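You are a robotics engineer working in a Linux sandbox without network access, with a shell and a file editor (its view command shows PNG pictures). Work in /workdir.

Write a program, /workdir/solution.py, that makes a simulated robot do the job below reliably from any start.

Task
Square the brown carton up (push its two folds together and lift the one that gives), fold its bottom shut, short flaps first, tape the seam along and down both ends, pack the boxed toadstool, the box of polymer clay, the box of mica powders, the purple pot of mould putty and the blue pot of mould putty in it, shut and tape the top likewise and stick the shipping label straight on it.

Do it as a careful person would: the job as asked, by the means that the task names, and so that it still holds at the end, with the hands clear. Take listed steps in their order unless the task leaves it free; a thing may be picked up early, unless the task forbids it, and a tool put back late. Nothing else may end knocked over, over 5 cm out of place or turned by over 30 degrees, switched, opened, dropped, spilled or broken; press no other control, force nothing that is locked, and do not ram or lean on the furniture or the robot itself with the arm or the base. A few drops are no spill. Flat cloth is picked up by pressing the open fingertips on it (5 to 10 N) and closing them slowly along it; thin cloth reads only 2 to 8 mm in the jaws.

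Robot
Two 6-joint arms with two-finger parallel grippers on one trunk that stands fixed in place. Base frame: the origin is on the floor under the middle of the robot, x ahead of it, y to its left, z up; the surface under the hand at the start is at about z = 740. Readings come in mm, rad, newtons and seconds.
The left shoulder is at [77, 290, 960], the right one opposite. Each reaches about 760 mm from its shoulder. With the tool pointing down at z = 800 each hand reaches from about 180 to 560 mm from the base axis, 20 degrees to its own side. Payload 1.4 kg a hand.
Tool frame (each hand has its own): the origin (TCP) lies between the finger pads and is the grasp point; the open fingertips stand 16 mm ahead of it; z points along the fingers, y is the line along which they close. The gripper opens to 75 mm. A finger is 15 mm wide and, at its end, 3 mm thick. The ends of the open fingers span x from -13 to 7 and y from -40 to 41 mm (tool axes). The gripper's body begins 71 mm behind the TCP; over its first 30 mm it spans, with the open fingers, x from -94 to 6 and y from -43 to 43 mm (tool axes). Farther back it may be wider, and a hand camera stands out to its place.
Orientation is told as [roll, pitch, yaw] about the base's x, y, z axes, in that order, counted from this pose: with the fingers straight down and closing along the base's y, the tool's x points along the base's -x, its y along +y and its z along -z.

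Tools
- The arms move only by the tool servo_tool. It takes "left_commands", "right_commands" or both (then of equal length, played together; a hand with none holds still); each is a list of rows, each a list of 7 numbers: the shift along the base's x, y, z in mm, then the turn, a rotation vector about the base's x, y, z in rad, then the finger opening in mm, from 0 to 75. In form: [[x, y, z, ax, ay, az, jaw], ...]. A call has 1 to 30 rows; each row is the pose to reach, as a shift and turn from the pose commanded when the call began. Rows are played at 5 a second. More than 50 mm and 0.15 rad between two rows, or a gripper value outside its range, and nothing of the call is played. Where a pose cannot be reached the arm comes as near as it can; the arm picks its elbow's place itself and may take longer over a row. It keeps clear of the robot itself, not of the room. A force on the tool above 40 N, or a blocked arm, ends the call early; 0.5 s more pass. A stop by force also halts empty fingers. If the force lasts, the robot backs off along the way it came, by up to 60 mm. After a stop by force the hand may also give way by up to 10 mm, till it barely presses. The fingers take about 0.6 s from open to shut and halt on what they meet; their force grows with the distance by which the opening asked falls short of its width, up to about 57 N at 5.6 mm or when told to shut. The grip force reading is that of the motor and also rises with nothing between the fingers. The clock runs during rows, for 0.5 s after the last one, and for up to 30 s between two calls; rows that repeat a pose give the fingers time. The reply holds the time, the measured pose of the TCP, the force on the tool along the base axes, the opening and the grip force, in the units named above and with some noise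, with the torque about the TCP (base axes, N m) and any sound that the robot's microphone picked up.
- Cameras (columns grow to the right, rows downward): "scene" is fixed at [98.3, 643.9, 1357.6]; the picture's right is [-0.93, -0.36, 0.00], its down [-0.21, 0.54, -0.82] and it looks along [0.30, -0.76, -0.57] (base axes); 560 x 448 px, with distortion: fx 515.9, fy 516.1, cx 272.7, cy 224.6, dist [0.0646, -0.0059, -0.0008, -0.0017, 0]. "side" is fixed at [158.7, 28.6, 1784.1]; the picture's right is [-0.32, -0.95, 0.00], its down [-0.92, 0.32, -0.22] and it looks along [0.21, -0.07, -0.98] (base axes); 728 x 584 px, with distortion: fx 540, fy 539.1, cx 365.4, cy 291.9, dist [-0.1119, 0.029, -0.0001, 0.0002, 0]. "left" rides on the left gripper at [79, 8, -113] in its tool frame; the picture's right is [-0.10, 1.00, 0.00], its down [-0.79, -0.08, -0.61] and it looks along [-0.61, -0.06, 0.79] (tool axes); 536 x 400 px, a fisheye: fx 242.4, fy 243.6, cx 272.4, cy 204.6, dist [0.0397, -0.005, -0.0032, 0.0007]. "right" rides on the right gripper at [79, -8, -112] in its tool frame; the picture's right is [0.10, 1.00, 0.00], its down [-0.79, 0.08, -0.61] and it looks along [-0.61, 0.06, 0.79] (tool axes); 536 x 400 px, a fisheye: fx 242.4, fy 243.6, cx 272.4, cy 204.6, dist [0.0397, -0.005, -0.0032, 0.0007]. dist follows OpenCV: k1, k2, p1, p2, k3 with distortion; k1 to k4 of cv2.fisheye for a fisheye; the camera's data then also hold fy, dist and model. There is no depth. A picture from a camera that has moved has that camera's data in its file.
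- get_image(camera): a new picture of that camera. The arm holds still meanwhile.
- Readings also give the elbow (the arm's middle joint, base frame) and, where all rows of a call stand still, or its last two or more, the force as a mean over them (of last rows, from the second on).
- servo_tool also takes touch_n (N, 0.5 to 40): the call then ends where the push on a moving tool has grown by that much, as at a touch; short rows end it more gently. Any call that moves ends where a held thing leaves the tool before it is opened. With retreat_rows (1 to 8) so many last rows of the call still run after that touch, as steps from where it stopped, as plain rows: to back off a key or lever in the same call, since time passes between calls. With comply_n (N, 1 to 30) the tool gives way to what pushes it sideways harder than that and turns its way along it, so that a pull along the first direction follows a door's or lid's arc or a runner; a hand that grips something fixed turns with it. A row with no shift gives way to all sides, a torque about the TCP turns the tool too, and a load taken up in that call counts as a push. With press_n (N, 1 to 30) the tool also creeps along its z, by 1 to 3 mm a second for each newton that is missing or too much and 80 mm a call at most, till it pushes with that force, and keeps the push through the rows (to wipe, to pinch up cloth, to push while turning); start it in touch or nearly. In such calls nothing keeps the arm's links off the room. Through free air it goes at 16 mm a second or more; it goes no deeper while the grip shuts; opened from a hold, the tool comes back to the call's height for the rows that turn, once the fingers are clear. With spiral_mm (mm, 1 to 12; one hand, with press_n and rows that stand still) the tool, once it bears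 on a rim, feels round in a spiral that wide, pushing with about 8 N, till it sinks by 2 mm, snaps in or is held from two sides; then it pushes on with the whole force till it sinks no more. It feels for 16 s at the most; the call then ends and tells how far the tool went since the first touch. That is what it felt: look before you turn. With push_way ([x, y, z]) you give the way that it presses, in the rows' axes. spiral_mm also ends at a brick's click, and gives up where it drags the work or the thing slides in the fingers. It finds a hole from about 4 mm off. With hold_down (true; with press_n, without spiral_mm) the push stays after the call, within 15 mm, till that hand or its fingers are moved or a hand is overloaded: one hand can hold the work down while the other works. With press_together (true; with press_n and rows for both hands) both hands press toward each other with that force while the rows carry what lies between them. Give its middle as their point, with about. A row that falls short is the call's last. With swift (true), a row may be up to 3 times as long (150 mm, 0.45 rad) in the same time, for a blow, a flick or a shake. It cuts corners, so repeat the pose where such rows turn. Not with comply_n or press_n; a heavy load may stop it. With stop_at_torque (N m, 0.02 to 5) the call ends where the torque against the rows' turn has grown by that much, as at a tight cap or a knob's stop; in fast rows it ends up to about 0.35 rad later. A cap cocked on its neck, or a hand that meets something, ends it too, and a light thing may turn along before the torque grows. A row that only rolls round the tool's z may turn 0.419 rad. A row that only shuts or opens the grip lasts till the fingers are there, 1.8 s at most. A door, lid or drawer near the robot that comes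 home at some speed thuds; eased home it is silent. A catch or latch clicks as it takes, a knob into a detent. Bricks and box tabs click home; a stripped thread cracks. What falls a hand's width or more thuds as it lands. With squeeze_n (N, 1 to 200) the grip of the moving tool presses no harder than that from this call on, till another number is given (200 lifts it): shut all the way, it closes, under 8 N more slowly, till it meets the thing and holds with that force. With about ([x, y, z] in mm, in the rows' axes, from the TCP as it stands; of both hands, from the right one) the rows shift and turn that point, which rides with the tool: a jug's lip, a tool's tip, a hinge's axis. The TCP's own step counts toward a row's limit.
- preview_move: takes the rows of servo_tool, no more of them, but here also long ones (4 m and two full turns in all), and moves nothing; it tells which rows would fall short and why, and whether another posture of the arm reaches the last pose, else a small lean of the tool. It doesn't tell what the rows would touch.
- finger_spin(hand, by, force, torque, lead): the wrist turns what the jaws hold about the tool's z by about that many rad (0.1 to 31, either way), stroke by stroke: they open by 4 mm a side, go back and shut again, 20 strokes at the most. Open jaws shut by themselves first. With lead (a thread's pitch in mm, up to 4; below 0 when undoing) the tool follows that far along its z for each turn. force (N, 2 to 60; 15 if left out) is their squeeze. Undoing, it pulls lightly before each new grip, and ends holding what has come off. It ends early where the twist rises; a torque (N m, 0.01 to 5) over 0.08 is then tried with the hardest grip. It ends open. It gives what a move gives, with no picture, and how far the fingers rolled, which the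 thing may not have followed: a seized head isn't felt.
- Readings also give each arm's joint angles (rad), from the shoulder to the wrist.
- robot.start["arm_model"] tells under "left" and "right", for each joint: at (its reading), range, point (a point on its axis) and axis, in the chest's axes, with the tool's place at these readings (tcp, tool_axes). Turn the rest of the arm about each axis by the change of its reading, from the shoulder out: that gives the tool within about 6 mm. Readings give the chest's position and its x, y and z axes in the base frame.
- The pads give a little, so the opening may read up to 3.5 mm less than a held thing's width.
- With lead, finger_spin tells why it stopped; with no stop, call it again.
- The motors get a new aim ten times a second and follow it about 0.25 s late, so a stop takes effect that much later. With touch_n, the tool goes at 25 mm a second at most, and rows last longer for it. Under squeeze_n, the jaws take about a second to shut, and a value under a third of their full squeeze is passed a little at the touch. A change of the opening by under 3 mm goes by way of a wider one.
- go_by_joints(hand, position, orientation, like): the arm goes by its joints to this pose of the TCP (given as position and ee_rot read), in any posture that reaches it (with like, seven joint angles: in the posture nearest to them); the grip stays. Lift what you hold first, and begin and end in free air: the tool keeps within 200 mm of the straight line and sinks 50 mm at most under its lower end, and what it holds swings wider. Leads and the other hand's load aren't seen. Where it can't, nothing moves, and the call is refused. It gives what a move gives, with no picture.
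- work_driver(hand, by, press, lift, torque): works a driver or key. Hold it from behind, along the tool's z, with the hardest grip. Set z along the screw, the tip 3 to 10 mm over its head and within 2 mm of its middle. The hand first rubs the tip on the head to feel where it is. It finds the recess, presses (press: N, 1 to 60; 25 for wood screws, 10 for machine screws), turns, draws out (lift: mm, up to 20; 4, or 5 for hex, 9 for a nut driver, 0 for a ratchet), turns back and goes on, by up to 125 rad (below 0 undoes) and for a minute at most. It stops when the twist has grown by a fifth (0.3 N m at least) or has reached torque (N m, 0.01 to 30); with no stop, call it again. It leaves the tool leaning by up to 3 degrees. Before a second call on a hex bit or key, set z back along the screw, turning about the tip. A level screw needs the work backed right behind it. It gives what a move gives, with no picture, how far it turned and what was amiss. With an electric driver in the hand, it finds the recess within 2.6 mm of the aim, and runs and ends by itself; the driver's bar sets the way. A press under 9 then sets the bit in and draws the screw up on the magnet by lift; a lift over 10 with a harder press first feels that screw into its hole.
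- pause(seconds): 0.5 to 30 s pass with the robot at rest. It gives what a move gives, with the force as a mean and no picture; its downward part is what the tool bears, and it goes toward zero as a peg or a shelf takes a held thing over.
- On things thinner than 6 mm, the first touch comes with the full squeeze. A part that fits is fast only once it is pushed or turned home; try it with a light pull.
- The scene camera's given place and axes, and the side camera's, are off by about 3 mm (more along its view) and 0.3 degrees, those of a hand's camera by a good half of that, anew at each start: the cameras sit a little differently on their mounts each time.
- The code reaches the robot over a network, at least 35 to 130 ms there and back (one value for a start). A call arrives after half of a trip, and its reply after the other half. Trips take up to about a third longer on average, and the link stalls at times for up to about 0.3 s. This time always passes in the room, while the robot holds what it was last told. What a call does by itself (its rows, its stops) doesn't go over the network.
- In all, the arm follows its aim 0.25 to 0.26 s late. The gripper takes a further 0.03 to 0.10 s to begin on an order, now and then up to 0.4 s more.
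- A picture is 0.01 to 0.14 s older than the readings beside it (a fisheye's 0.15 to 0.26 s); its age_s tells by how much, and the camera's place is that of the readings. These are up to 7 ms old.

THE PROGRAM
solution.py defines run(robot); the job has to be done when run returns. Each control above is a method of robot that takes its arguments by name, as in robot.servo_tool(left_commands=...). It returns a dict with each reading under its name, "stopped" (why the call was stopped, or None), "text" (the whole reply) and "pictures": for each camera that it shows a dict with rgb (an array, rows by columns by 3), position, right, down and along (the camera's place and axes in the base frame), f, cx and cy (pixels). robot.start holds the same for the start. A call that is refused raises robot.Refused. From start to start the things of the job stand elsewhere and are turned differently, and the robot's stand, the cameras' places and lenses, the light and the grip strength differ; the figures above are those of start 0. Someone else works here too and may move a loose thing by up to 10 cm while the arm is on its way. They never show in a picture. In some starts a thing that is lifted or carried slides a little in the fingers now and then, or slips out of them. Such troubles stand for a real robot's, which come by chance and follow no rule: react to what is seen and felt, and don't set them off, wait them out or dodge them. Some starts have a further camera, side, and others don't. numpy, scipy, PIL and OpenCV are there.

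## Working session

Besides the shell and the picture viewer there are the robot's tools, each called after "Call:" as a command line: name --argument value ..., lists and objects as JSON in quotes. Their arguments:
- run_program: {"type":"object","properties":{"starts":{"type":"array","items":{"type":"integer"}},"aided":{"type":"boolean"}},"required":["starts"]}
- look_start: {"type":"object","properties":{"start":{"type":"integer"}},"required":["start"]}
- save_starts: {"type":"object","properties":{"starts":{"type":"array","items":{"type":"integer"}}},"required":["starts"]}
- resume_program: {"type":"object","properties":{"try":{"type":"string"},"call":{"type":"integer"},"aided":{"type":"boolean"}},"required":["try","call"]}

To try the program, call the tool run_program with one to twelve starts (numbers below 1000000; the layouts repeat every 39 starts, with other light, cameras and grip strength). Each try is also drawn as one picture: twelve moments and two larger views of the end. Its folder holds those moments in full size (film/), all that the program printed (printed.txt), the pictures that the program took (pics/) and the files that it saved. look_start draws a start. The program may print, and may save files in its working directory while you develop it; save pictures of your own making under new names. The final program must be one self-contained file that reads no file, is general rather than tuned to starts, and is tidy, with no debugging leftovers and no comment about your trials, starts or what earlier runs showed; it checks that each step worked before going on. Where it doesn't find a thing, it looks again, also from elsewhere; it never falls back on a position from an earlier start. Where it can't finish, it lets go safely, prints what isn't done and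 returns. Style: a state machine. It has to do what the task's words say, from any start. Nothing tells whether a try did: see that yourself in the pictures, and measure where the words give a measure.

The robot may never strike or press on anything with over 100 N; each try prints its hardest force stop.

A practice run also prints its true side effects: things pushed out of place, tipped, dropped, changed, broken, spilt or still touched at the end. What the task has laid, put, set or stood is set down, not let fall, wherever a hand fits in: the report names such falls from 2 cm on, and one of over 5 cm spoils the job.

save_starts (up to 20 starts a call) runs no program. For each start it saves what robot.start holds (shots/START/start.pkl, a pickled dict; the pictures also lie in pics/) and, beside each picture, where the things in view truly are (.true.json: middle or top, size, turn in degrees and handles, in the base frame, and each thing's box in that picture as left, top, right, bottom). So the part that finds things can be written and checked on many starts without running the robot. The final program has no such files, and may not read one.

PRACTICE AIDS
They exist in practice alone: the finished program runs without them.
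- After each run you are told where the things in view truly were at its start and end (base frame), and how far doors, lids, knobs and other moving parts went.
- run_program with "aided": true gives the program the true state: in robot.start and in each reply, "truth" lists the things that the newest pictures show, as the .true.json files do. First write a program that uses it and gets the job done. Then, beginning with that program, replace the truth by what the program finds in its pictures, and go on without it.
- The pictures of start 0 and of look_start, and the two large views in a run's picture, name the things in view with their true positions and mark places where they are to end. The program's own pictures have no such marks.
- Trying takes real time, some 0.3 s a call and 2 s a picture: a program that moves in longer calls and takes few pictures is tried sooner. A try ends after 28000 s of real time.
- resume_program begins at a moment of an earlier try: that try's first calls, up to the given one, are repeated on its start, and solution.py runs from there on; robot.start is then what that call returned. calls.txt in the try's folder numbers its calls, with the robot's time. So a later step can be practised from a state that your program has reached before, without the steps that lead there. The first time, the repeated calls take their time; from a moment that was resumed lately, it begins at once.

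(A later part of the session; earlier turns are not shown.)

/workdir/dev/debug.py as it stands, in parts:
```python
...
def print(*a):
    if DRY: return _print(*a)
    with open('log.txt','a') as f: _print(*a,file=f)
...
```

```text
truly, at the start (base frame, mm): brown carton middle [355.0, 7.0, 742.0], turned -100.0 degrees; boxed toadstool middle [263.0, 243.0, 761.0], turned -12.0 degrees; brown carton inside top [311.0, 15.0, 818.0], turned -100.0 degrees; box of polymer clay middle [455.0, 261.0, 757.0], turned 91.0 degrees; box of mica powders middle [579.0, 257.0, 756.0], turned 99.0 degrees; pot of mould putty middle [366.0, 205.0, 761.0], turned 160.0 degrees; pot of mould putty middle [312.0, 335.0, 761.0], turned -18.0 degrees; shipping label middle [692.0, -254.0, 815.0], turned -108.0 degrees; brown carton front bottom flap middle [268.0, 22.0, 742.0], turned to 0.0 degrees (shut 90.0, open 0.0); brown carton back bottom flap middle [242.0, -126.0, 751.0], turned to 0.0 degrees (shut 90.0, open 0.0); brown carton left bottom flap middle [277.0, 51.0, 748.0], turned to 0.0 degrees (shut 90.0, open 0.0); brown carton back wall middle [330.0, -141.0, 751.0], turned to 178.0 degrees (shut 90.0, open 0.0); brown carton left wall middle [360.0, 37.0, 748.0], turned to 2.0 degrees (shut 90.0, open 0.0); brown carton front top flap middle [443.0, -8.0, 742.0], turned to 0.0 degrees (shut 90.0, open 0.0); brown carton back top flap middle [418.0, -156.0, 751.0], turned to 0.0 degrees (shut 90.0, open 0.0); brown carton left top flap middle [444.0, 22.0, 748.0], turned to 0.0 degrees (shut 90.0, open 0.0)
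truly, at the end (base frame, mm): brown carton middle [483.0, -51.0, 792.0], turned -46.0 degrees; shipping label middle [450.0, -85.0, 845.0], turned -136.0 degrees; brown carton right top flap middle [475.0, -156.0, 839.0], turned to 89.8 degrees (shut 90.0, open 0.0); brown carton back top flap middle [402.0, -134.0, 843.0], turned to 89.9 degrees (shut 90.0, open 0.0); brown carton left top flap middle [382.0, -56.0, 839.0], turned to 89.8 degrees (shut 90.0, open 0.0); brown carton front top flap middle [455.0, -78.0, 843.0], turned to 90.1 degrees (shut 90.0, open 0.0); brown carton left wall middle [355.0, -29.0, 792.0], turned to 88.4 degrees (shut 90.0, open 0.0); brown carton right wall middle [502.0, -183.0, 792.0], turned to 88.4 degrees (shut 90.0, open 0.0); brown carton back wall middle [374.0, -161.0, 792.0], turned to 91.6 degrees (shut 90.0, open 0.0); red tape gun middle [347.0, -397.0, 769.0], turned 10.0 degrees; leaflet middle [742.0, 97.0, 873.0], turned -93.0 degrees; label feeder middle [716.0, -262.0, 777.0], turned -108.0 degrees
truly, parts that move: brown carton front bottom flap turns from 90 (shut) to 0 (open) degrees: 0 at the start, -2.2 to 90.3 on the way, 90 at the end; brown carton back bottom flap turns from 90 (shut) to 0 (open) degrees: 0 at the start, -20.6 to 90.3 on the way, 90 at the end; brown carton left bottom flap turns from 90 (shut) to 0 (open) degrees: 0 at the start, 0 to 154.7 on the way, 89.7 at the end; brown carton back wall turns from 90 (shut) to 0 (open) degrees: 178 at the start, 45 to 178 on the way, 91.6 at the end; brown carton left wall turns from 90 (shut) to 0 (open) degrees: 2 at the start, 2 to 135 on the way, 88.4 at the end; brown carton front top flap turns from 90 (shut) to 0 (open) degrees: 0 at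 the start, -19.4 to 90.3 on the way, 90.1 at the end; brown carton back top flap turns from 90 (shut) to 0 (open) degrees: 0 at the start, -8 to 90.3 on the way, 89.9 at the end; brown carton left top flap turns from 90 (shut) to 0 (open) degrees: 0 at the start, -8.7 to 130.1 on the way, 89.8 at the end
park_gun: the tape gun has moved
pack: the blue pot of mould putty has slid in the fingers
The job is done.

start 172: the program ran to its end; ended at 1464 s after 813 calls; force stops 0; side effects: none; picture: runs/093_start172/film.png
truly, at the start (base frame, mm): brown carton middle [436.0, -75.0, 742.0], turned -93.0 degrees; boxed toadstool middle [557.0, 97.0, 761.0], turned -43.0 degrees; brown carton inside top [392.0, -73.0, 818.0], turned -93.0 degrees; box of polymer clay middle [498.0, 245.0, 757.0], turned -4.0 degrees; box of mica powders middle [415.0, 108.0, 756.0], turned 176.0 degrees; pot of mould putty middle [288.0, 105.0, 761.0], turned -110.0 degrees; pot of mould putty middle [270.0, 218.0, 761.0], turned -101.0 degrees; shipping label middle [667.0, -318.0, 815.0], turned -124.0 degrees; brown carton front bottom flap middle [347.0, -71.0, 742.0], turned to 0.0 degrees (shut 90.0, open 0.0); brown carton left bottom flap middle [353.0, -41.0, 748.0], turned to 0.0 degrees (shut 90.0, open 0.0); brown carton back bottom flap middle [341.0, -221.0, 751.0], turned to 0.0 degrees (shut 90.0, open 0.0); brown carton left wall middle [438.0, -45.0, 748.0], turned to 2.0 degrees (shut 90.0, open 0.0); brown carton back wall middle [430.0, -225.0, 751.0], turned to 178.0 degrees (shut 90.0, open 0.0); brown carton left top flap middle [522.0, -49.0, 748.0], turned to 0.0 degrees (shut 90.0, open 0.0); brown carton front top flap middle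 [525.0, -79.0, 742.0], turned to 0.0 degrees (shut 90.0, open 0.0); brown carton back top flap middle [518.0, -229.0, 751.0], turned to 0.0 degrees (shut 90.0, open 0.0)
truly, at the end (base frame, mm): brown carton middle [481.0, -63.0, 792.0], turned -50.0 degrees; shipping label middle [446.0, -93.0, 845.0], turned -140.0 degrees; brown carton right top flap middle [466.0, -167.0, 839.0], turned to 89.9 degrees (shut 90.0, open 0.0); brown carton back top flap middle [395.0, -141.0, 843.0], turned to 90.0 degrees (shut 90.0, open 0.0); brown carton front top flap middle [451.0, -87.0, 843.0], turned to 90.2 degrees (shut 90.0, open 0.0); brown carton left top flap middle [380.0, -61.0, 839.0], turned to 89.9 degrees (shut 90.0, open 0.0); brown carton right wall middle [492.0, -196.0, 792.0], turned to 88.1 degrees (shut 90.0, open 0.0); brown carton left wall middle [354.0, -32.0, 792.0], turned to 88.1 degrees (shut 90.0, open 0.0); brown carton back wall middle [366.0, -165.0, 792.0], turned to 91.9 degrees (shut 90.0, open 0.0); leaflet middle [730.0, 34.0, 873.0], turned -90.0 degrees; red tape gun middle [426.0, -462.0, 769.0], turned 15.0 degrees; label feeder middle [689.0, -333.0, 777.0], turned -124.0 degrees
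truly, parts that move: brown carton front bottom flap turns from 90 (shut) to 0 (open) degrees: 0 at the start, -2.5 to 90.3 on the way, 90 at the end; brown carton left bottom flap turns from 90 (shut) to 0 (open) degrees: 0 at the start, 0 to 153.1 on the way, 89.7 at the end; brown carton back bottom flap turns from 90 (shut) to 0 (open) degrees: 0 at the start, -18.8 to 90.3 on the way, 90 at the end; brown carton left wall turns from 90 (shut) to 0 (open) degrees: 2 at the start, 2 to 135 on the way, 88.1 at the end; brown carton back wall turns from 90 (shut) to 0 (open) degrees: 178 at the start, 45 to 178 on the way, 91.9 at the end; brown carton left top flap turns from 90 (shut) to 0 (open) degrees: 0 at the start, -8.7 to 130.1 on the way, 89.9 at the end; brown carton front top flap turns from 90 (shut) to 0 (open) degrees: 0 at the start, -16.9 to 90.3 on the way, 90.2 at the end; brown carton back top flap turns from 90 (shut) to 0 (open) degrees: 0 at the start, -10.2 to 90.3 on the way, 90 at the end
The job is done.

start 174: the program ran to its end; ended at 1676 s after 978 calls; force stops 0; side effects: none; picture: runs/093_start174/film.png
truly, at the start (base frame, mm): brown carton middle [457.0, -107.0, 742.0], turned -96.0 degrees; boxed toadstool middle [380.0, 75.0, 761.0], turned -6.0 degrees; brown carton inside top [413.0, -102.0, 818.0], turned -96.0 degrees; box of polymer clay middle [550.0, 117.0, 757.0], turned 12.0 degrees; box of mica powders middle [536.0, 231.0, 756.0], turned -138.0 degrees; pot of mould putty middle [338.0, 157.0, 761.0], turned 31.0 degrees; pot of mould putty middle [372.0, 242.0, 761.0], turned 82.0 degrees; shipping label middle [642.0, -391.0, 815.0], turned -88.0 degrees; brown carton back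 bottom flap middle [354.0, -247.0, 751.0], turned to 0.0 degrees (shut 90.0, open 0.0); brown carton front bottom flap middle [369.0, -98.0, 742.0], turned to 0.0 degrees (shut 90.0, open 0.0); brown carton back wall middle [442.0, -256.0, 751.0], turned to 178.0 degrees (shut 90.0, open 0.0); brown carton left bottom flap middle [376.0, -68.0, 748.0], turned to 0.0 degrees (shut 90.0, open 0.0); brown carton left wall middle [460.0, -77.0, 748.0], turned to 2.0 degrees (shut 90.0, open 0.0); brown carton back top flap middle [531.0, -265.0, 751.0], turned to 0.0 degrees (shut 90.0, open 0.0); brown carton front top flap middle [546.0, -116.0, 742.0], turned to 0.0 degrees (shut 90.0, open 0.0); brown carton left top flap middle [545.0, -85.0, 748.0], turned to 0.0 degrees (shut 90.0, open 0.0)
truly, at the end (base frame, mm): brown carton middle [492.0, -81.0, 792.0], turned -52.0 degrees; shipping label middle [465.0, -111.0, 845.0], turned 38.0 degrees; brown carton right top flap middle [474.0, -184.0, 839.0], turned to 89.9 degrees (shut 90.0, open 0.0); brown carton left top flap middle [391.0, -75.0, 839.0], turned to 89.9 degrees (shut 90.0, open 0.0); brown carton back top flap middle [403.0, -155.0, 843.0], turned to 89.7 degrees (shut 90.0, open 0.0); brown carton front top flap middle [462.0, -104.0, 843.0], turned to 90.2 degrees (shut 90.0, open 0.0); brown carton left wall middle [367.0, -45.0, 792.0], turned to 88.4 degrees (shut 90.0, open 0.0); brown carton right wall middle [498.0, -214.0, 792.0], turned to 88.4 degrees (shut 90.0, open 0.0); brown carton back wall middle [373.0, -178.0, 792.0], turned to 91.6 degrees (shut 90.0, open 0.0); red tape gun middle [426.0, -473.0, 769.0], turned 1.0 degrees; leaflet middle [746.0, -1.0, 873.0], turned -90.0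 degrees; label feeder middle [669.0, -390.0, 777.0], turned -88.0 degrees
truly, parts that move: brown carton back bottom flap turns from 90 (shut) to 0 (open) degrees: 0 at the start, -18.8 to 90.3 on the way, 90 at the end; brown carton front bottom flap turns from 90 (shut) to 0 (open) degrees: 0 at the start, -3 to 90.3 on the way, 90 at the end; brown carton back wall turns from 90 (shut) to 0 (open) degrees: 178 at the start, 45 to 178 on the way, 91.6 at the end; brown carton left bottom flap turns from 90 (shut) to 0 (open) degrees: 0 at the start, 0 to 154.6 on the way, 89.7 at the end; brown carton left wall turns from 90 (shut) to 0 (open) degrees: 2 at the start, 2 to 135 on the way, 88.4 at the end; brown carton back top flap turns from 90 (shut) to 0 (open) degrees: 0 at the start, -6.4 to 90.3 on the way, 89.7 at the end; brown carton front top flap turns from 90 (shut) to 0 (open) degrees: 0 at the start, -19.7 to 90.3 on the way, 90.2 at the end; brown carton left top flap turns from 90 (shut) to 0 (open) degrees: 0 at the start, -11.4 to 130 on the way, 89.9 at the end
flare_flaps: the carton has moved
pack: the blue pot of mould putty has moved
The job is done.

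start 176: the program ran to its end; ended at 1599 s after 919 calls; force stops 0; side effects: none; picture: runs/093_start176/film.png
truly, at the start (base frame, mm): brown carton middle [407.0, -41.0, 742.0], turned -82.0 degrees; boxed toadstool middle [495.0, 150.0, 761.0], turned 30.0 degrees; brown carton inside top [363.0, -48.0, 818.0], turned -82.0 degrees; box of polymer clay middle [558.0, 265.0, 757.0], turned 147.0 degrees; box of mica powders middle [668.0, 270.0, 756.0], turned -3.0 degrees; pot of mould putty middle [404.0, 167.0, 761.0], turned 79.0 degrees; pot of mould putty middle [389.0, 280.0, 761.0], turned -74.0 degrees; shipping label middle [699.0, -309.0, 815.0], turned -69.0 degrees; brown carton front bottom flap middle [319.0, -54.0, 742.0], turned to 0.0 degrees (shut 90.0, open 0.0); brown carton left bottom flap middle [318.0, -24.0, 748.0], turned to 0.0 degrees (shut 90.0, open 0.0); brown carton back bottom flap middle [341.0, -203.0, 751.0], turned to 0.0 degrees (shut 90.0, open 0.0); brown carton left wall middle [402.0, -12.0, 748.0], turned to 2.0 degrees (shut 90.0, open 0.0); brown carton back wall middle [429.0, -190.0, 751.0], turned to 178.0 degrees (shut 90.0, open 0.0); brown carton left top flap middle [486.0, 1.0, 748.0], turned to 0.0 degrees (shut 90.0, open 0.0); brown carton front top flap middle [495.0, -28.0, 742.0], turned to 0.0 degrees (shut 90.0, open 0.0); brown carton back top flap middle [517.0, -177.0, 751.0], turned to 0.0 degrees (shut 90.0, open 0.0)
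truly, at the end (base frame, mm): brown carton middle [531.0, -7.0, 792.0], turned -36.0 degrees; shipping label middle [510.0, -44.0, 845.0], turned 54.0 degrees; brown carton back top flap middle [467.0, -102.0, 843.0], turned to 89.9 degrees (shut 90.0, open 0.0); brown carton front top flap middle [509.0, -37.0, 843.0], turned to 90.2 degrees (shut 90.0, open 0.0); brown carton right top flap middle [542.0, -111.0, 839.0], turned to 89.9 degrees (shut 90.0, open 0.0); brown carton left top flap middle [433.0, -28.0, 839.0], turned to 89.9 degrees (shut 90.0, open 0.0); brown carton back wall middle [444.0, -133.0, 792.0], turned to 91.8 degrees (shut 90.0, open 0.0); brown carton right wall middle [574.0, -133.0, 792.0], turned to 88.2 degrees (shut 90.0, open 0.0); brown carton left wall middle [401.0, -7.0, 792.0], turned to 88.2 degrees (shut 90.0, open 0.0); red tape gun middle [452.0, -403.0, 769.0], turned 17.0 degrees; leaflet middle [827.0, 75.0, 873.0], turned -91.0 degrees; label feeder middle [724.0, -299.0, 777.0], turned -69.0 degrees
truly, parts that move: brown carton front bottom flap turns from 90 (shut) to 0 (open) degrees: 0 at the start, -3.3 to 90.3 on the way, 90 at the end; brown carton left bottom flap turns from 90 (shut) to 0 (open) degrees: 0 at the start, 0 to 156.7 on the way, 89.7 at the end; brown carton back bottom flap turns from 90 (shut) to 0 (open) degrees: 0 at the start, -20.8 to 90.3 on the way, 90 at the end; brown carton left wall turns from 90 (shut) to 0 (open) degrees: 2 at the start, 2 to 135 on the way, 88.2 at the end; brown carton back wall turns from 90 (shut) to 0 (open) degrees: 178 at the start, 45 to 178 on the way, 91.8 at the end; brown carton left top flap turns from 90 (shut) to 0 (open) degrees: 0 at the start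, -12.3 to 130.1 on the way, 89.9 at the end; brown carton front top flap turns from 90 (shut) to 0 (open) degrees: 0 at the start, -8.4 to 90.3 on the way, 90.2 at the end; brown carton back top flap turns from 90 (shut) to 0 (open) degrees: 0 at the start, -8 to 90.3 on the way, 89.9 at the end
The job is done.

start 177: the program ran to its end; ended at 1472 s after 868 calls; force stops 0; side effects: none; picture: runs/093_start177/film.png
truly, at the start (base frame, mm): brown carton middle [495.0, -98.0, 742.0], turned -87.0 degrees; boxed toadstool middle [490.0, 119.0, 761.0], turned 10.0 degrees; brown carton inside top [451.0, -101.0, 818.0], turned -87.0 degrees; box of polymer clay middle [589.0, 94.0, 757.0], turned -13.0 degrees; box of mica powders middle [547.0, 212.0, 756.0], turned 72.0 degrees; pot of mould putty middle [343.0, 96.0, 761.0], turned 91.0 degrees; pot of mould putty middle [429.0, 214.0, 761.0], turned -3.0 degrees; shipping label middle [695.0, -329.0, 815.0], turned -84.0 degrees; brown carton back bottom flap middle [415.0, -253.0, 751.0], turned to 0.0 degrees (shut 90.0, open 0.0); brown carton front bottom flap middle [407.0, -103.0, 742.0], turned to 0.0 degrees (shut 90.0, open 0.0); brown carton left bottom flap middle [409.0, -73.0, 748.0], turned to 0.0 degrees (shut 90.0, open 0.0); brown carton back wall middle [503.0, -248.0, 751.0], turned to 178.0 degrees (shut 90.0, open 0.0); brown carton left wall middle [494.0, -68.0, 748.0], turned to 2.0 degrees (shut 90.0, open 0.0); brown carton back top flap middle [592.0, -243.0, 751.0], turned to 0.0 degrees (shut 90.0, open 0.0); brown carton front top flap middle [584.0, -94.0, 742.0], turned to 0.0 degrees (shut 90.0, open 0.0); brown carton left top flap middle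 [579.0, -64.0, 748.0], turned to 0.0 degrees (shut 90.0, open 0.0)
truly, at the end (base frame, mm): brown carton middle [478.0, -51.0, 792.0], turned -46.0 degrees; shipping label middle [451.0, -87.0, 845.0], turned 45.0 degrees; brown carton front top flap middle [450.0, -78.0, 843.0], turned to 90.2 degrees (shut 90.0, open 0.0); brown carton left top flap middle [377.0, -56.0, 839.0], turned to 89.9 degrees (shut 90.0, open 0.0); brown carton right top flap middle [472.0, -156.0, 839.0], turned to 89.9 degrees (shut 90.0, open 0.0); brown carton back top flap middle [398.0, -135.0, 843.0], turned to 89.9 degrees (shut 90.0, open 0.0); brown carton right wall middle [499.0, -183.0, 792.0], turned to 88.4 degrees (shut 90.0, open 0.0); brown carton left wall middle [349.0, -30.0, 792.0], turned to 88.4 degrees (shut 90.0, open 0.0); brown carton back wall middle [371.0, -161.0, 792.0], turned to 91.6 degrees (shut 90.0, open 0.0); red tape gun middle [421.0, -470.0, 769.0], turned -7.0 degrees; label feeder middle [721.0, -327.0, 777.0], turned -84.0 degrees; leaflet middle [779.0, 27.0, 873.0], turned -91.0 degrees
truly, parts that move: brown carton back bottom flap turns from 90 (shut) to 0 (open) degrees: 0 at the start, -20.3 to 90.3 on the way, 90 at the end; brown carton front bottom flap turns from 90 (shut) to 0 (open) degrees: 0 at the start, -3.9 to 90.3 on the way, 90 at the end; brown carton left bottom flap turns from 90 (shut) to 0 (open) degrees: 0 at the start, 0 to 156.3 on the way, 89.7 at the end; brown carton back wall turns from 90 (shut) to 0 (open) degrees: 178 at the start, 45 to 178 on the way, 91.6 at the end; brown carton left wall turns from 90 (shut) to 0 (open) degrees: 2 at the start, 2 to 135 on the way, 88.4 at the end; brown carton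 back top flap turns from 90 (shut) to 0 (open) degrees: 0 at the start, -8 to 90.3 on the way, 89.9 at the end; brown carton front top flap turns from 90 (shut) to 0 (open) degrees: 0 at the start, -18.7 to 90.3 on the way, 90.2 at the end; brown carton left top flap turns from 90 (shut) to 0 (open) degrees: 0 at the start, -14.4 to 130 on the way, 89.9 at the end
The job is done.

start 178: the program ran to its end; ended at 1706 s after 1000 calls; force stops 0; side effects: none; picture: runs/093_start178/film.png
truly, at the start (base frame, mm): brown carton middle [407.0, -162.0, 742.0], turned -81.0 degrees; boxed toadstool middle [501.0, 130.0, 761.0], turned 27.0 degrees; brown carton inside top [363.0, -169.0, 818.0], turned -81.0 degrees; box of polymer clay middle [613.0, 88.0, 757.0], turned -99.0 degrees; box of mica powders middle [595.0, -82.0, 756.0], turned -64.0 degrees; pot of mould putty middle [388.0, 14.0, 761.0], turned -127.0 degrees; pot of mould putty middle [340.0, 136.0, 761.0], turned 124.0 degrees; shipping label middle [706.0, -424.0, 815.0], turned -87.0 degrees; brown carton left bottom flap middle [319.0, -145.0, 748.0], turned to 0.0 degrees (shut 90.0, open 0.0); brown carton front bottom flap middle [319.0, -175.0, 742.0], turned to 0.0 degrees (shut 90.0, open 0.0); brown carton left wall middle [403.0, -132.0, 748.0], turned to 2.0 degrees (shut 90.0, open 0.0); brown carton back bottom flap middle [342.0, -323.0, 751.0], turned to 0.0 degrees (shut 90.0, open 0.0); brown carton back wall middle [430.0, -310.0, 751.0], turned to 178.0 degrees (shut 90.0, open 0.0); brown carton left top flap middle [487.0, -119.0, 748.0], turned to 0.0 degrees (shut 90.0, open 0.0); brown carton front top flap middle [495.0, -148.0, 742.0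], turned to 0.0 degrees (shut 90.0, open 0.0); brown carton back top flap middle [518.0, -297.0, 751.0], turned to 0.0 degrees (shut 90.0, open 0.0)
truly, at the end (base frame, mm): brown carton middle [487.0, -125.0, 792.0], turned -52.0 degrees; shipping label middle [457.0, -156.0, 845.0], turned 39.0 degrees; brown carton right top flap middle [470.0, -229.0, 839.0], turned to 89.9 degrees (shut 90.0, open 0.0); brown carton back top flap middle [399.0, -200.0, 843.0], turned to 89.9 degrees (shut 90.0, open 0.0); brown carton front top flap middle [457.0, -149.0, 843.0], turned to 90.2 degrees (shut 90.0, open 0.0); brown carton left top flap middle [386.0, -120.0, 839.0], turned to 89.9 degrees (shut 90.0, open 0.0); brown carton right wall middle [494.0, -258.0, 792.0], turned to 88.5 degrees (shut 90.0, open 0.0); brown carton back wall middle [369.0, -224.0, 792.0], turned to 91.5 degrees (shut 90.0, open 0.0); brown carton left wall middle [362.0, -91.0, 792.0], turned to 88.5 degrees (shut 90.0, open 0.0); leaflet middle [787.0, -93.0, 873.0], turned -91.0 degrees; red tape gun middle [454.0, -578.0, 769.0], turned 7.0 degrees; label feeder middle [732.0, -422.0, 777.0], turned -87.0 degrees
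truly, parts that move: brown carton left bottom flap turns from 90 (shut) to 0 (open) degrees: 0 at the start, 0 to 157.7 on the way, 89.7 at the end; brown carton front bottom flap turns from 90 (shut) to 0 (open) degrees: 0 at the start, -3.7 to 90.3 on the way, 90 at the end; brown carton left wall turns from 90 (shut) to 0 (open) degrees: 2 at the start, 2 to 135 on the way, 88.5 at the end; brown carton back bottom flap turns from 90 (shut) to 0 (open) degrees: 0 at the start, -22 to 90.3 on the way, 90 at the end; brown carton back wall turns from 90 (shut) to 0 (open) degrees: 178 at the start, 45 to 178 on the way, 91.5 at the end; brown carton left top flap turns from 90 (shut) to 0 (open) degrees: 0 at the start, -10 to 130 on the way, 89.9 at the end; brown carton front top flap turns from 90 (shut) to 0 (open) degrees: 0 at the start, -19.7 to 90.3 on the way, 90.2 at the end; brown carton back top flap turns from 90 (shut) to 0 (open) degrees: 0 at the start, -8.1 to 90.3 on the way, 89.9 at the end
pack: the box of mica powders has moved
pack: the box of mica powders has slid in the fingers
pack: the purple pot of mould putty has moved
pack: the blue pot of mould putty has slid in the fingers
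The job is done.
```

```bash
cd /workdir; ls runs | tail -15; ls runs/093_start165 runs/093_start165/film; cat dev/m.py; cat dev/c.py; cat p.sh; md5sum solution.py; wc -l solution.py
```

```text
092_start151
092_start152
092_start153
093_start158
093_start159
093_start164
093_start165
093_start166
093_start169
093_start170
093_start172
093_start174
093_start176
093_start177
093_start178
runs/093_start165:
calls.txt
film
film.png
pics
printed.txt
solution.py

runs/093_start165/film:
00_0s.png
01_398s.png
02_875s.png
03_996s.png
04_1143s.png
05_1218s.png
06_1408s.png
07_1474s.png
08_1575s.png
09_1612s.png
10_1760s.png
11_1800s.png
import sys,glob
import os; os.path.exists(sys.argv[1]) and os.remove(sys.argv[1])
from PIL import Image,ImageDraw
# usage: m.py out cols scale files...
out=sys.argv[1]; cols=int(sys.argv[2]); sc=float(sys.argv[3]); fs=sys.argv[4:]
ims=[Image.open(f).convert('RGB') for f in fs]
w=int(max(i.width for i in ims)*sc); h=int(max(i.height for i in ims)*sc)
W=Image.new('RGB',(w*cols,h*((len(ims)+cols-1)//cols)))
for k,(i,f) in enumerate(zip(ims,fs)):
    i=i.resize((int(i.width*sc),int(i.height*sc)),Image.LANCZOS); ImageDraw.Draw(i).text((3,3),f.split('/')[-1],fill=(255,255,0))
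    W.paste(i,((k%cols)*w,(k//cols)*h))
W.save(out)
import sys
import os; os.path.exists(sys.argv[1]) and os.remove(sys.argv[1])
from PIL import Image,ImageDraw
# usage: c.py out cols scale l,t,r,b files...
out=sys.argv[1]; cols=int(sys.argv[2]); sc=float(sys.argv[3]); box=tuple(map(int,sys.argv[4].split(','))); fs=sys.argv[5:]
ims=[Image.open(f).convert('RGB').crop(box) for f in fs]
w=int(max(i.width for i in ims)*sc); h=int(max(i.height for i in ims)*sc)
W=Image.new('RGB',(w*cols,h*((len(ims)+cols-1)//cols)))
for k,(i,f) in enumerate(zip(ims,fs)):
    i=i.resize((int(i.width*sc),int(i.height*sc)),Image.LANCZOS); ImageDraw.Draw(i).text((3,3),f.split('/')[-1],fill=(255,255,0))
    W.paste(i,((k%cols)*w,(k//cols)*h))
W.save(out)
#!/bin/bash
# p.sh run cam from to : picture numbers
ls /workdir/runs/$1/pics/*_$2.png | sed 's/.*\///; s/_.*//' | sort -n | awk -v a=$3 -v b=$4 '$1>=a && $1<=b' | tr '\n' ' '; echo
ddf799e11767500f70b2e99ccd395e36  solution.py
2196 solution.py
```

View /workdir/runs/093_start165/film.png

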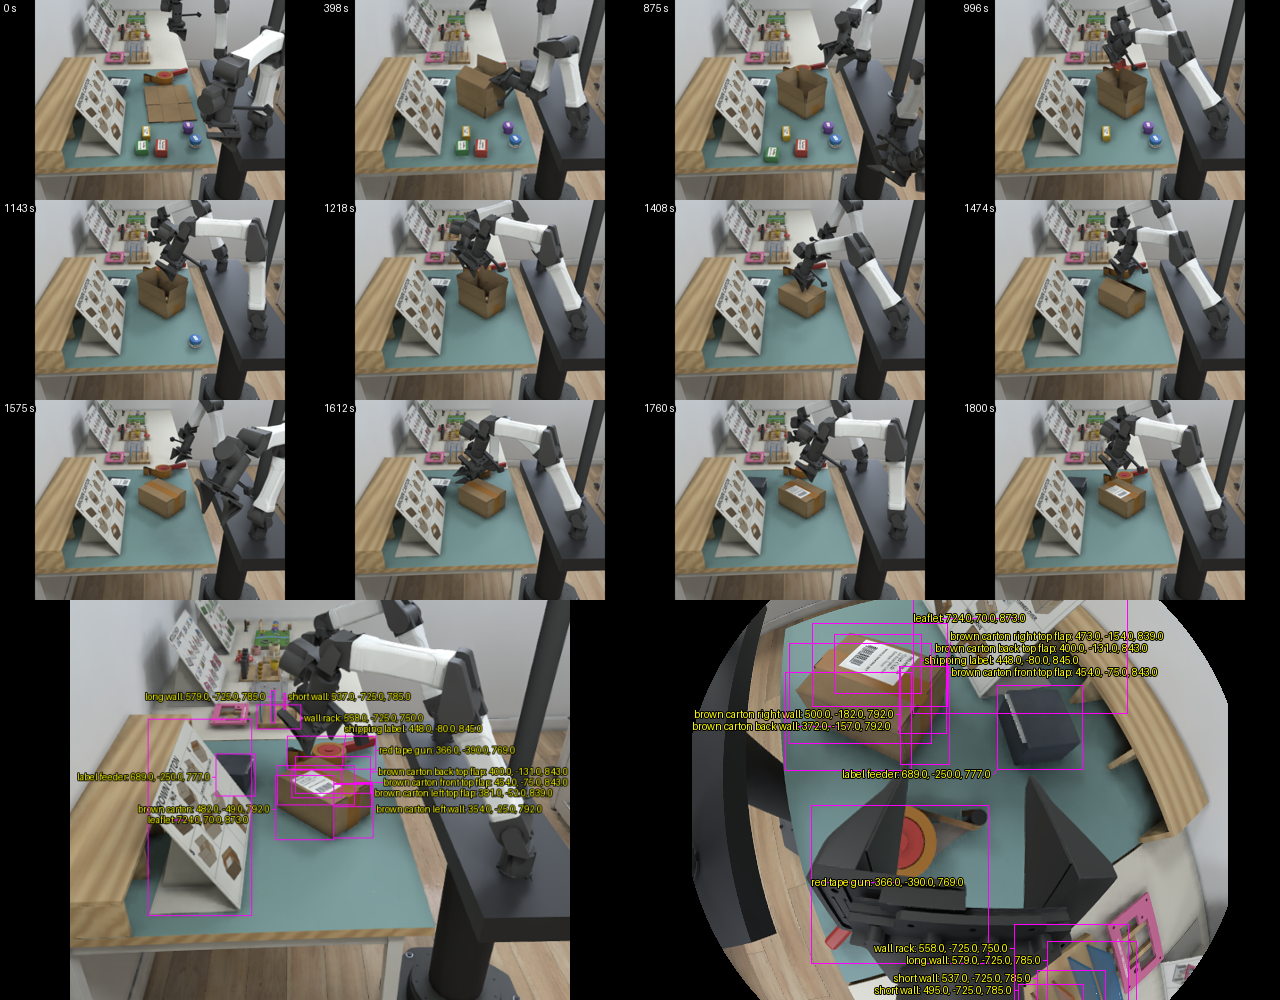

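```bash
cd /workdir; cat runs/093_start165/printed.txt | head -40; for c in scene side left right; do echo $c; ./p.sh 093_start165 $c 0 9999; done; python3 -c "
from PIL import Image
print(Image.open('runs/093_start165/film.png').size, Image.open('runs/093_start165/film/11_1800s.png').size)"
```

```text
pack: stopped in row 10 (left hand): the held thing left the tool; the commanded pose is now the measured one
pack: the box of polymer clay has moved
tape: stopped in row 1 (right hand): the held thing left the tool; the commanded pose is now the measured one
The job is done.
scene
000 005 013 100 112 121 130 154 165 180 186 212 219 249 255 285 291 296 304 316 344 354 362 373 383 394 405 413 425 434 444 450 467 472 486 501 508 518 523 537 548 556 563 573 580 589 593 601 606 612 620 624 632 637 648 656 660 668 678 688 697 701 709 719 731 738 742 750 760 769 796 802 830 838 866 872 877 882 899 904 912 923 930 936 941 946 957 983 990 1001 1009 1019 1037 1042 1067 1075 1086 
side
000 008 016 102 114 124 133 157 168 183 189 215 222 252 257 288 293 298 306 318 346 357 365 376 386 397 408 416 428 437 447 452 470 475 489 504 510 521 526 540 551 559 566 576 582 591 595 603 609 614 622 626 634 640 650 658 662 670 681 690 699 703 711 722 733 740 744 752 763 772 799 805 833 840 869 874 879 884 902 907 914 925 933 938 943 948 959 985 993 1004 1011 1022 1040 1045 1070 1077 1088 
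left
000 007 015 021 027 032 037 041 047 051 056 123 132 156 167 182 188 214 221 251 256 287 356 364 375 385 396 407 415 427 436 446 451 469 474 488 503 509 520 525 539 550 558 565 575 581 594 602 608 613 625 633 639 657 680 698 721 739 762 771 798 804 832 839 868 901 906 932 992 1003 1021 1039 1044 1069 
right
000 006 014 061 065 069 073 077 082 090 093 101 113 122 131 155 166 181 187 213 220 250 286 292 297 305 317 345 355 363 374 384 395 406 414 426 435 445 468 473 487 502 519 524 538 549 557 564 574 590 607 621 638 649 661 669 679 689 702 710 720 732 743 751 761 770 797 803 831 867 873 878 883 900 905 913 924 931 937 942 947 958 984 991 1002 1010 1020 1038 1043 1068 1076 1087 
(1280, 1000) (640, 400)
```

```bash
cd /workdir; fs=""; fs2=""; for s in 158 159 164 165 166 169 170 172 174 176 177 178; do f=$(ls runs/093_start$s/pics/*_scene.png | sed 's/.*\///' | sort -n | tail -1); fs="$fs runs/093_start$s/pics/$f"; f=$(ls runs/093_start$s/pics/*_side.png | sed 's/.*\///' | sort -n | tail -1); fs2="$fs2 runs/093_start$s/pics/$f"; done; python3 dev/c.py /tmp/e1.png 4 1.6 150,110,390,400 $fs; python3 dev/m.py /tmp/e2.png 4 0.55 $fs2; echo $fs
```

```text
runs/093_start158/pics/944_scene.png runs/093_start159/pics/908_scene.png runs/093_start164/pics/924_scene.png runs/093_start165/pics/1086_scene.png runs/093_start166/pics/861_scene.png runs/093_start169/pics/961_scene.png runs/093_start170/pics/1094_scene.png runs/093_start172/pics/849_scene.png runs/093_start174/pics/1011_scene.png runs/093_start176/pics/953_scene.png runs/093_start177/pics/901_scene.png runs/093_start178/pics/1033_scene.png
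```

View /tmp/e1.png

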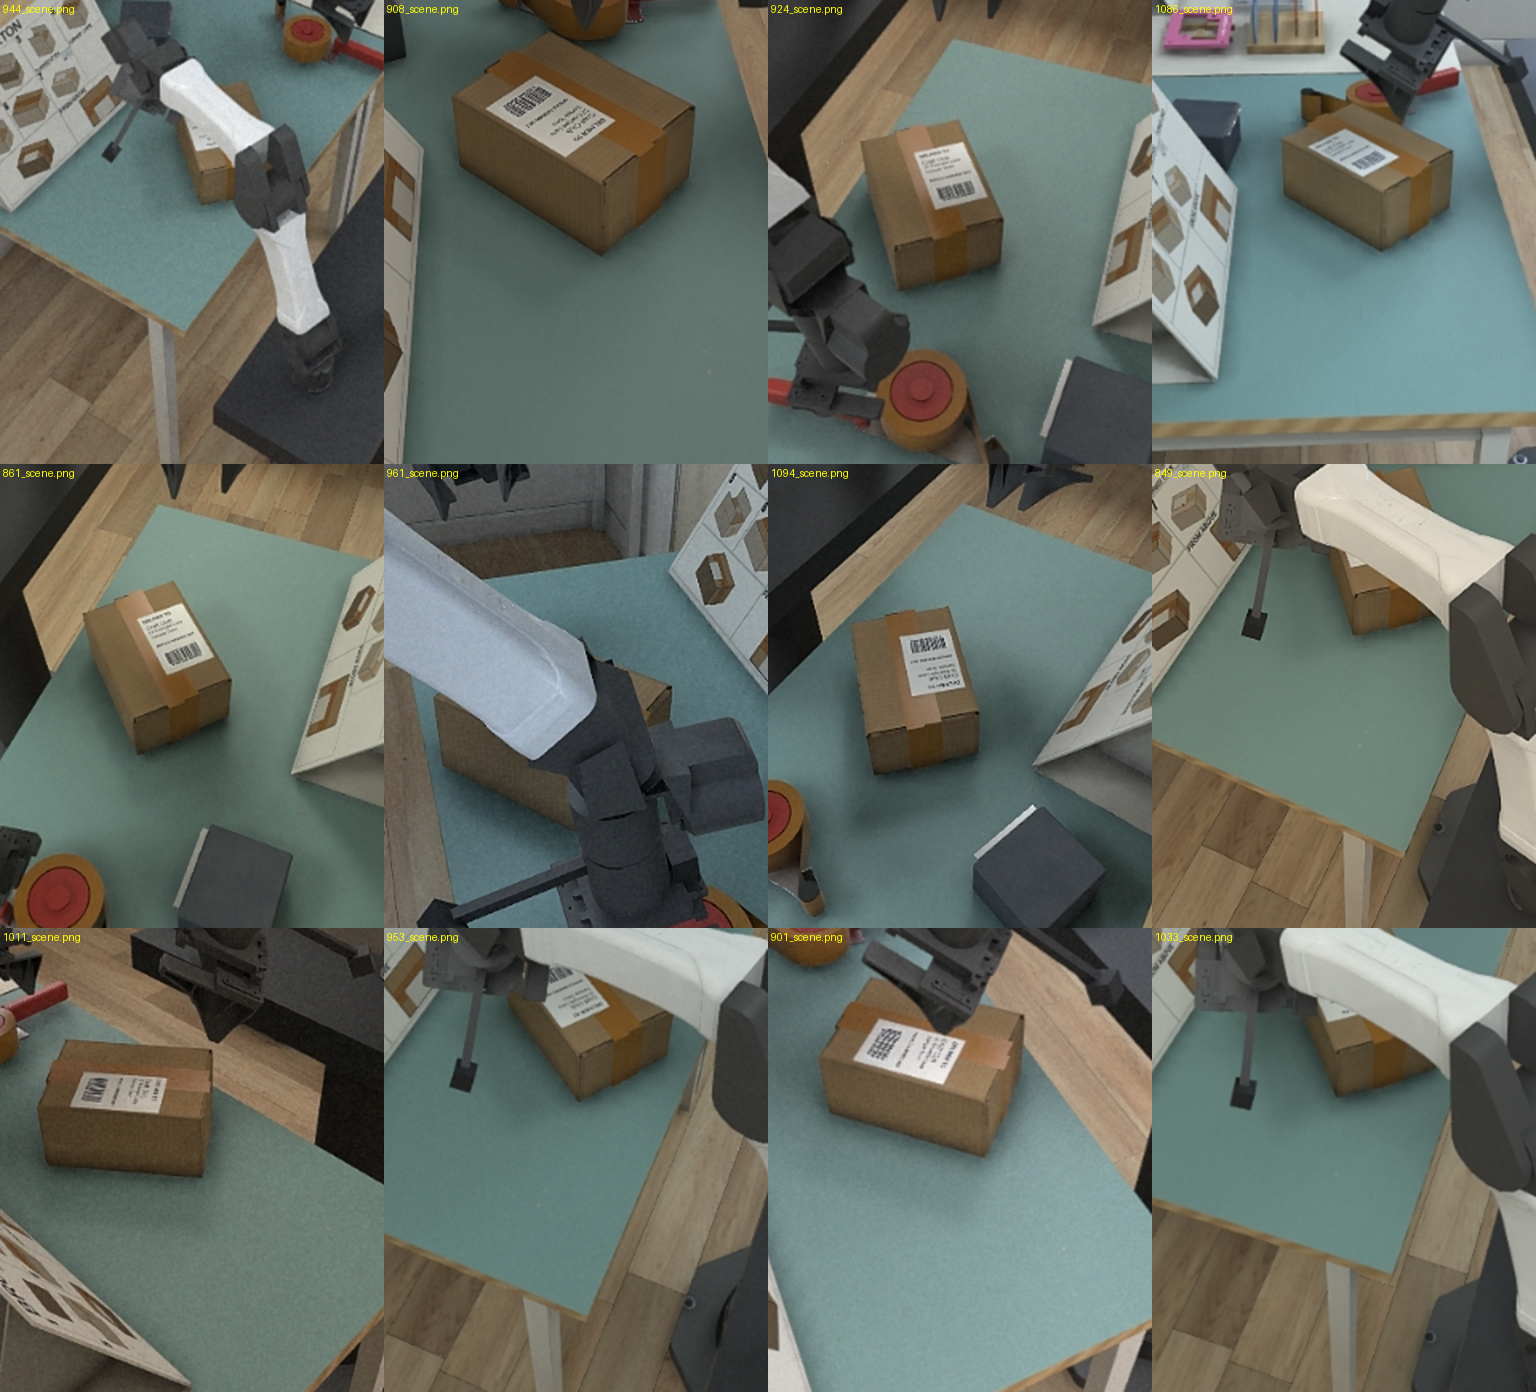

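View /tmp/e2.png

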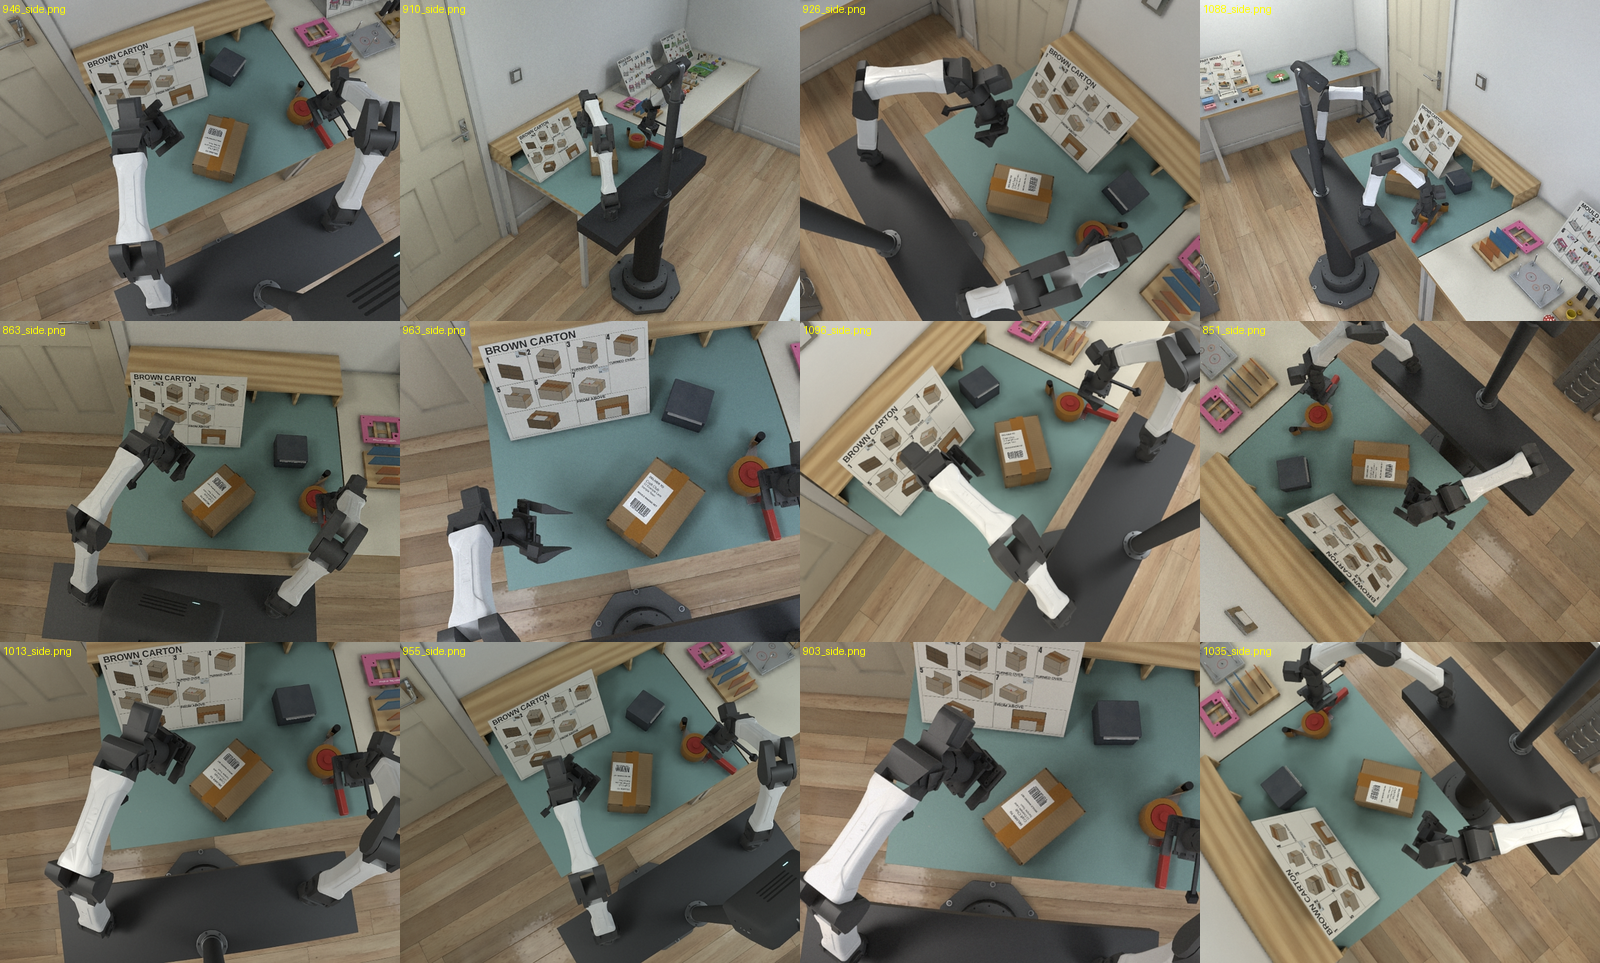

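```bash
cd /workdir; python3 dev/c.py /tmp/e3.png 1 3 120,0,620,450 runs/093_start169/pics/963_side.png; grep -n "def \|^class " solution.py | sed -n '95,220p'; tail -5 runs/093_start169/calls.txt
```

```text
683:    def middle(self):
688:    def up(self):
693:    def across(self):
697:    def frame(self):
702:    def side(self, k):
710:    def on_flap(self, k, angle, radius, gap=0.0):
717:    def walls(self):
722:    def body(self):
725:    def flap(self, k, angle=None):
731:    def looks(self):
734:    def blocks(self):
737:    def bulk(self):
742:    def postures(self):
751:    def with_flap(self, k, angle):
754:    def flattened(self):
758:    def shut(self):
761:    def sheared(self, corner, held):
766:    def on_the_way(self, goal, count):
771:class Flat(Thing):
779:    def blocks(self):
782:    def postures(self):
785:    def flattened(self):
788:    def fold(self, corner):
792:    def opened(self, corner):
798:class Gun(Thing):
806:    def blocks(self):
811:class Item(Thing):
820:    def width(self):
824:    def balls(self):
828:    def round(self):
832:    def top(self):
835:    def looks(self):
841:    def postures(self):
846:    def lookalikes(self):
868:def sample(image, pixels, outside=0):
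874:class Camera:
877:    def __init__(self, name, picture, arm=None):
897:    def place(self, q, error):
906:    def pixels(self, points):
918:    def rays(self, pixels):
927:class View:
930:    def __init__(self, camera, rgb, q, balls):
951:    def settle(self):
954:    def pixels(self, points):
957:    def colours_at(self, points):
960:    def sway(self):
966:    def cast(self, rays, solids):
971:    def shows(self, points, solids):
975:    def contrast(self, points, tangents):
984:    def match(self, points, tangents, colours, solids, reach):
994:        def expected(aside):
1019:def search(thing, views, reach, turns, allowed=None):
1044:def edges_of(things):
1050:def fit(things, views, scenery=(), reaches=(10, 6, 3, 2), calibrate=False, **spreads):
1062:    def changed(change):
1097:def flap_angle(carton, k, views):
1117:def tape_shows(carton, views):
1128:def with_flaps_as_seen(carton, views, guess):
1140:def locate(guesses, views, scenery=(), share=0.5, **spreads):
1162:class Eyes:
1165:    def __init__(self, rig):
1170:    def look(self, *arms, fixed=True):
1178:    def hidden(self, target, hands):
1183:    def vantages(self, arm, target, nearest, farthest):
1203:def likeness(choices, R):
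1208:def firmness(choices):
1213:def tour(start, postures, count):
1224:def pushing(force):
1229:def jaws(width):
1234:def check_grip(arm, name, least, most):
1239:class Job:
1242:    def __init__(self, robot):
1250:    def run(self):
1265:    def undone(self):
1275:    def first_time(self, mishap):
1280:    def let_go(self):
1301:    def back_off(self, arm):
1310:    def recover(self):
1331:    def give_up(self):
1337:    def finish(self):
1342:    def things(self, but=None):
1347:    def note(self, thing):
1360:    def packed(self):
1363:    def around(self, but=None):
1366:    def trunk(self, margin=0):
1369:    def room(self, but=None):
1373:    def obstacles(self):
1376:    def choose(self, arm, points, choices, jaw, avoid=(), touched=(), others=None, turns=np.eye(3), liking=0, but=None):
1385:    def go(self, arm, p, R, jaw, speed=220):
1400:    def vantages(self, arm, target, nearest, farthest):
1412:    def stand_back(self, *arms, target=None, swing=0):
1424:    def sited(self, carton):
1442:    def survey(self):
1478:    def see(self, thing, views, share=0.5, guesses=()):
1483:    def find(self, thing):
1496:    def confirm(self, thing, *arms, leeway=1):
1506:    def inspect(self):
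1539:    def square(self):
1567:        def fold(angle, moved, down):
1583:    def lift_fold(self, flat, c, begin):
1605:    def lifts(self, poses):
1613:    def stand_up(self):
1638:    def pinch_flap(self, arm, k):
1652:    def push_flap(self, arm, k, steps):
1669:    def fold_short_flap(self):
1679:        def tip(angle):
1701:    def fold_long_flaps(self):
1709:        def pinch(angle, down=0.0):
1728:        def tip(k, angle, gap=5):
1742:    def hold_short_flaps(self):
1753:    def plough_near_flap(self):
1770:    def press_long_flaps(self):
1794:    def take(self, arm, thing, p, R):
1810:    def lay(self, arm, goal, p=None, R=None):
1839:    def see_load(self, arm, *arms):
1849:    def park_gun(self):
1867:    def lay_gun(self, goal):
1871:    def return_gun(self):
1878:    def tape(self):
1885:        def roller(along, up, ahead=0.0, down=0.0):
1891:        def roll(*steps, speed=30):
1897:        def passing(first, last):
1941:    def convey(self, goal, *way):
1962:    def place_carton(self):
1968:    def turn_over(self):
1977:    def narrow_flaps(self):
924 1644.0 s get_image
925 1644.1 s get_image
926 1646.8 s servo_tool
927 1650.0 s servo_tool
928 1652.8 s servo_tool
```

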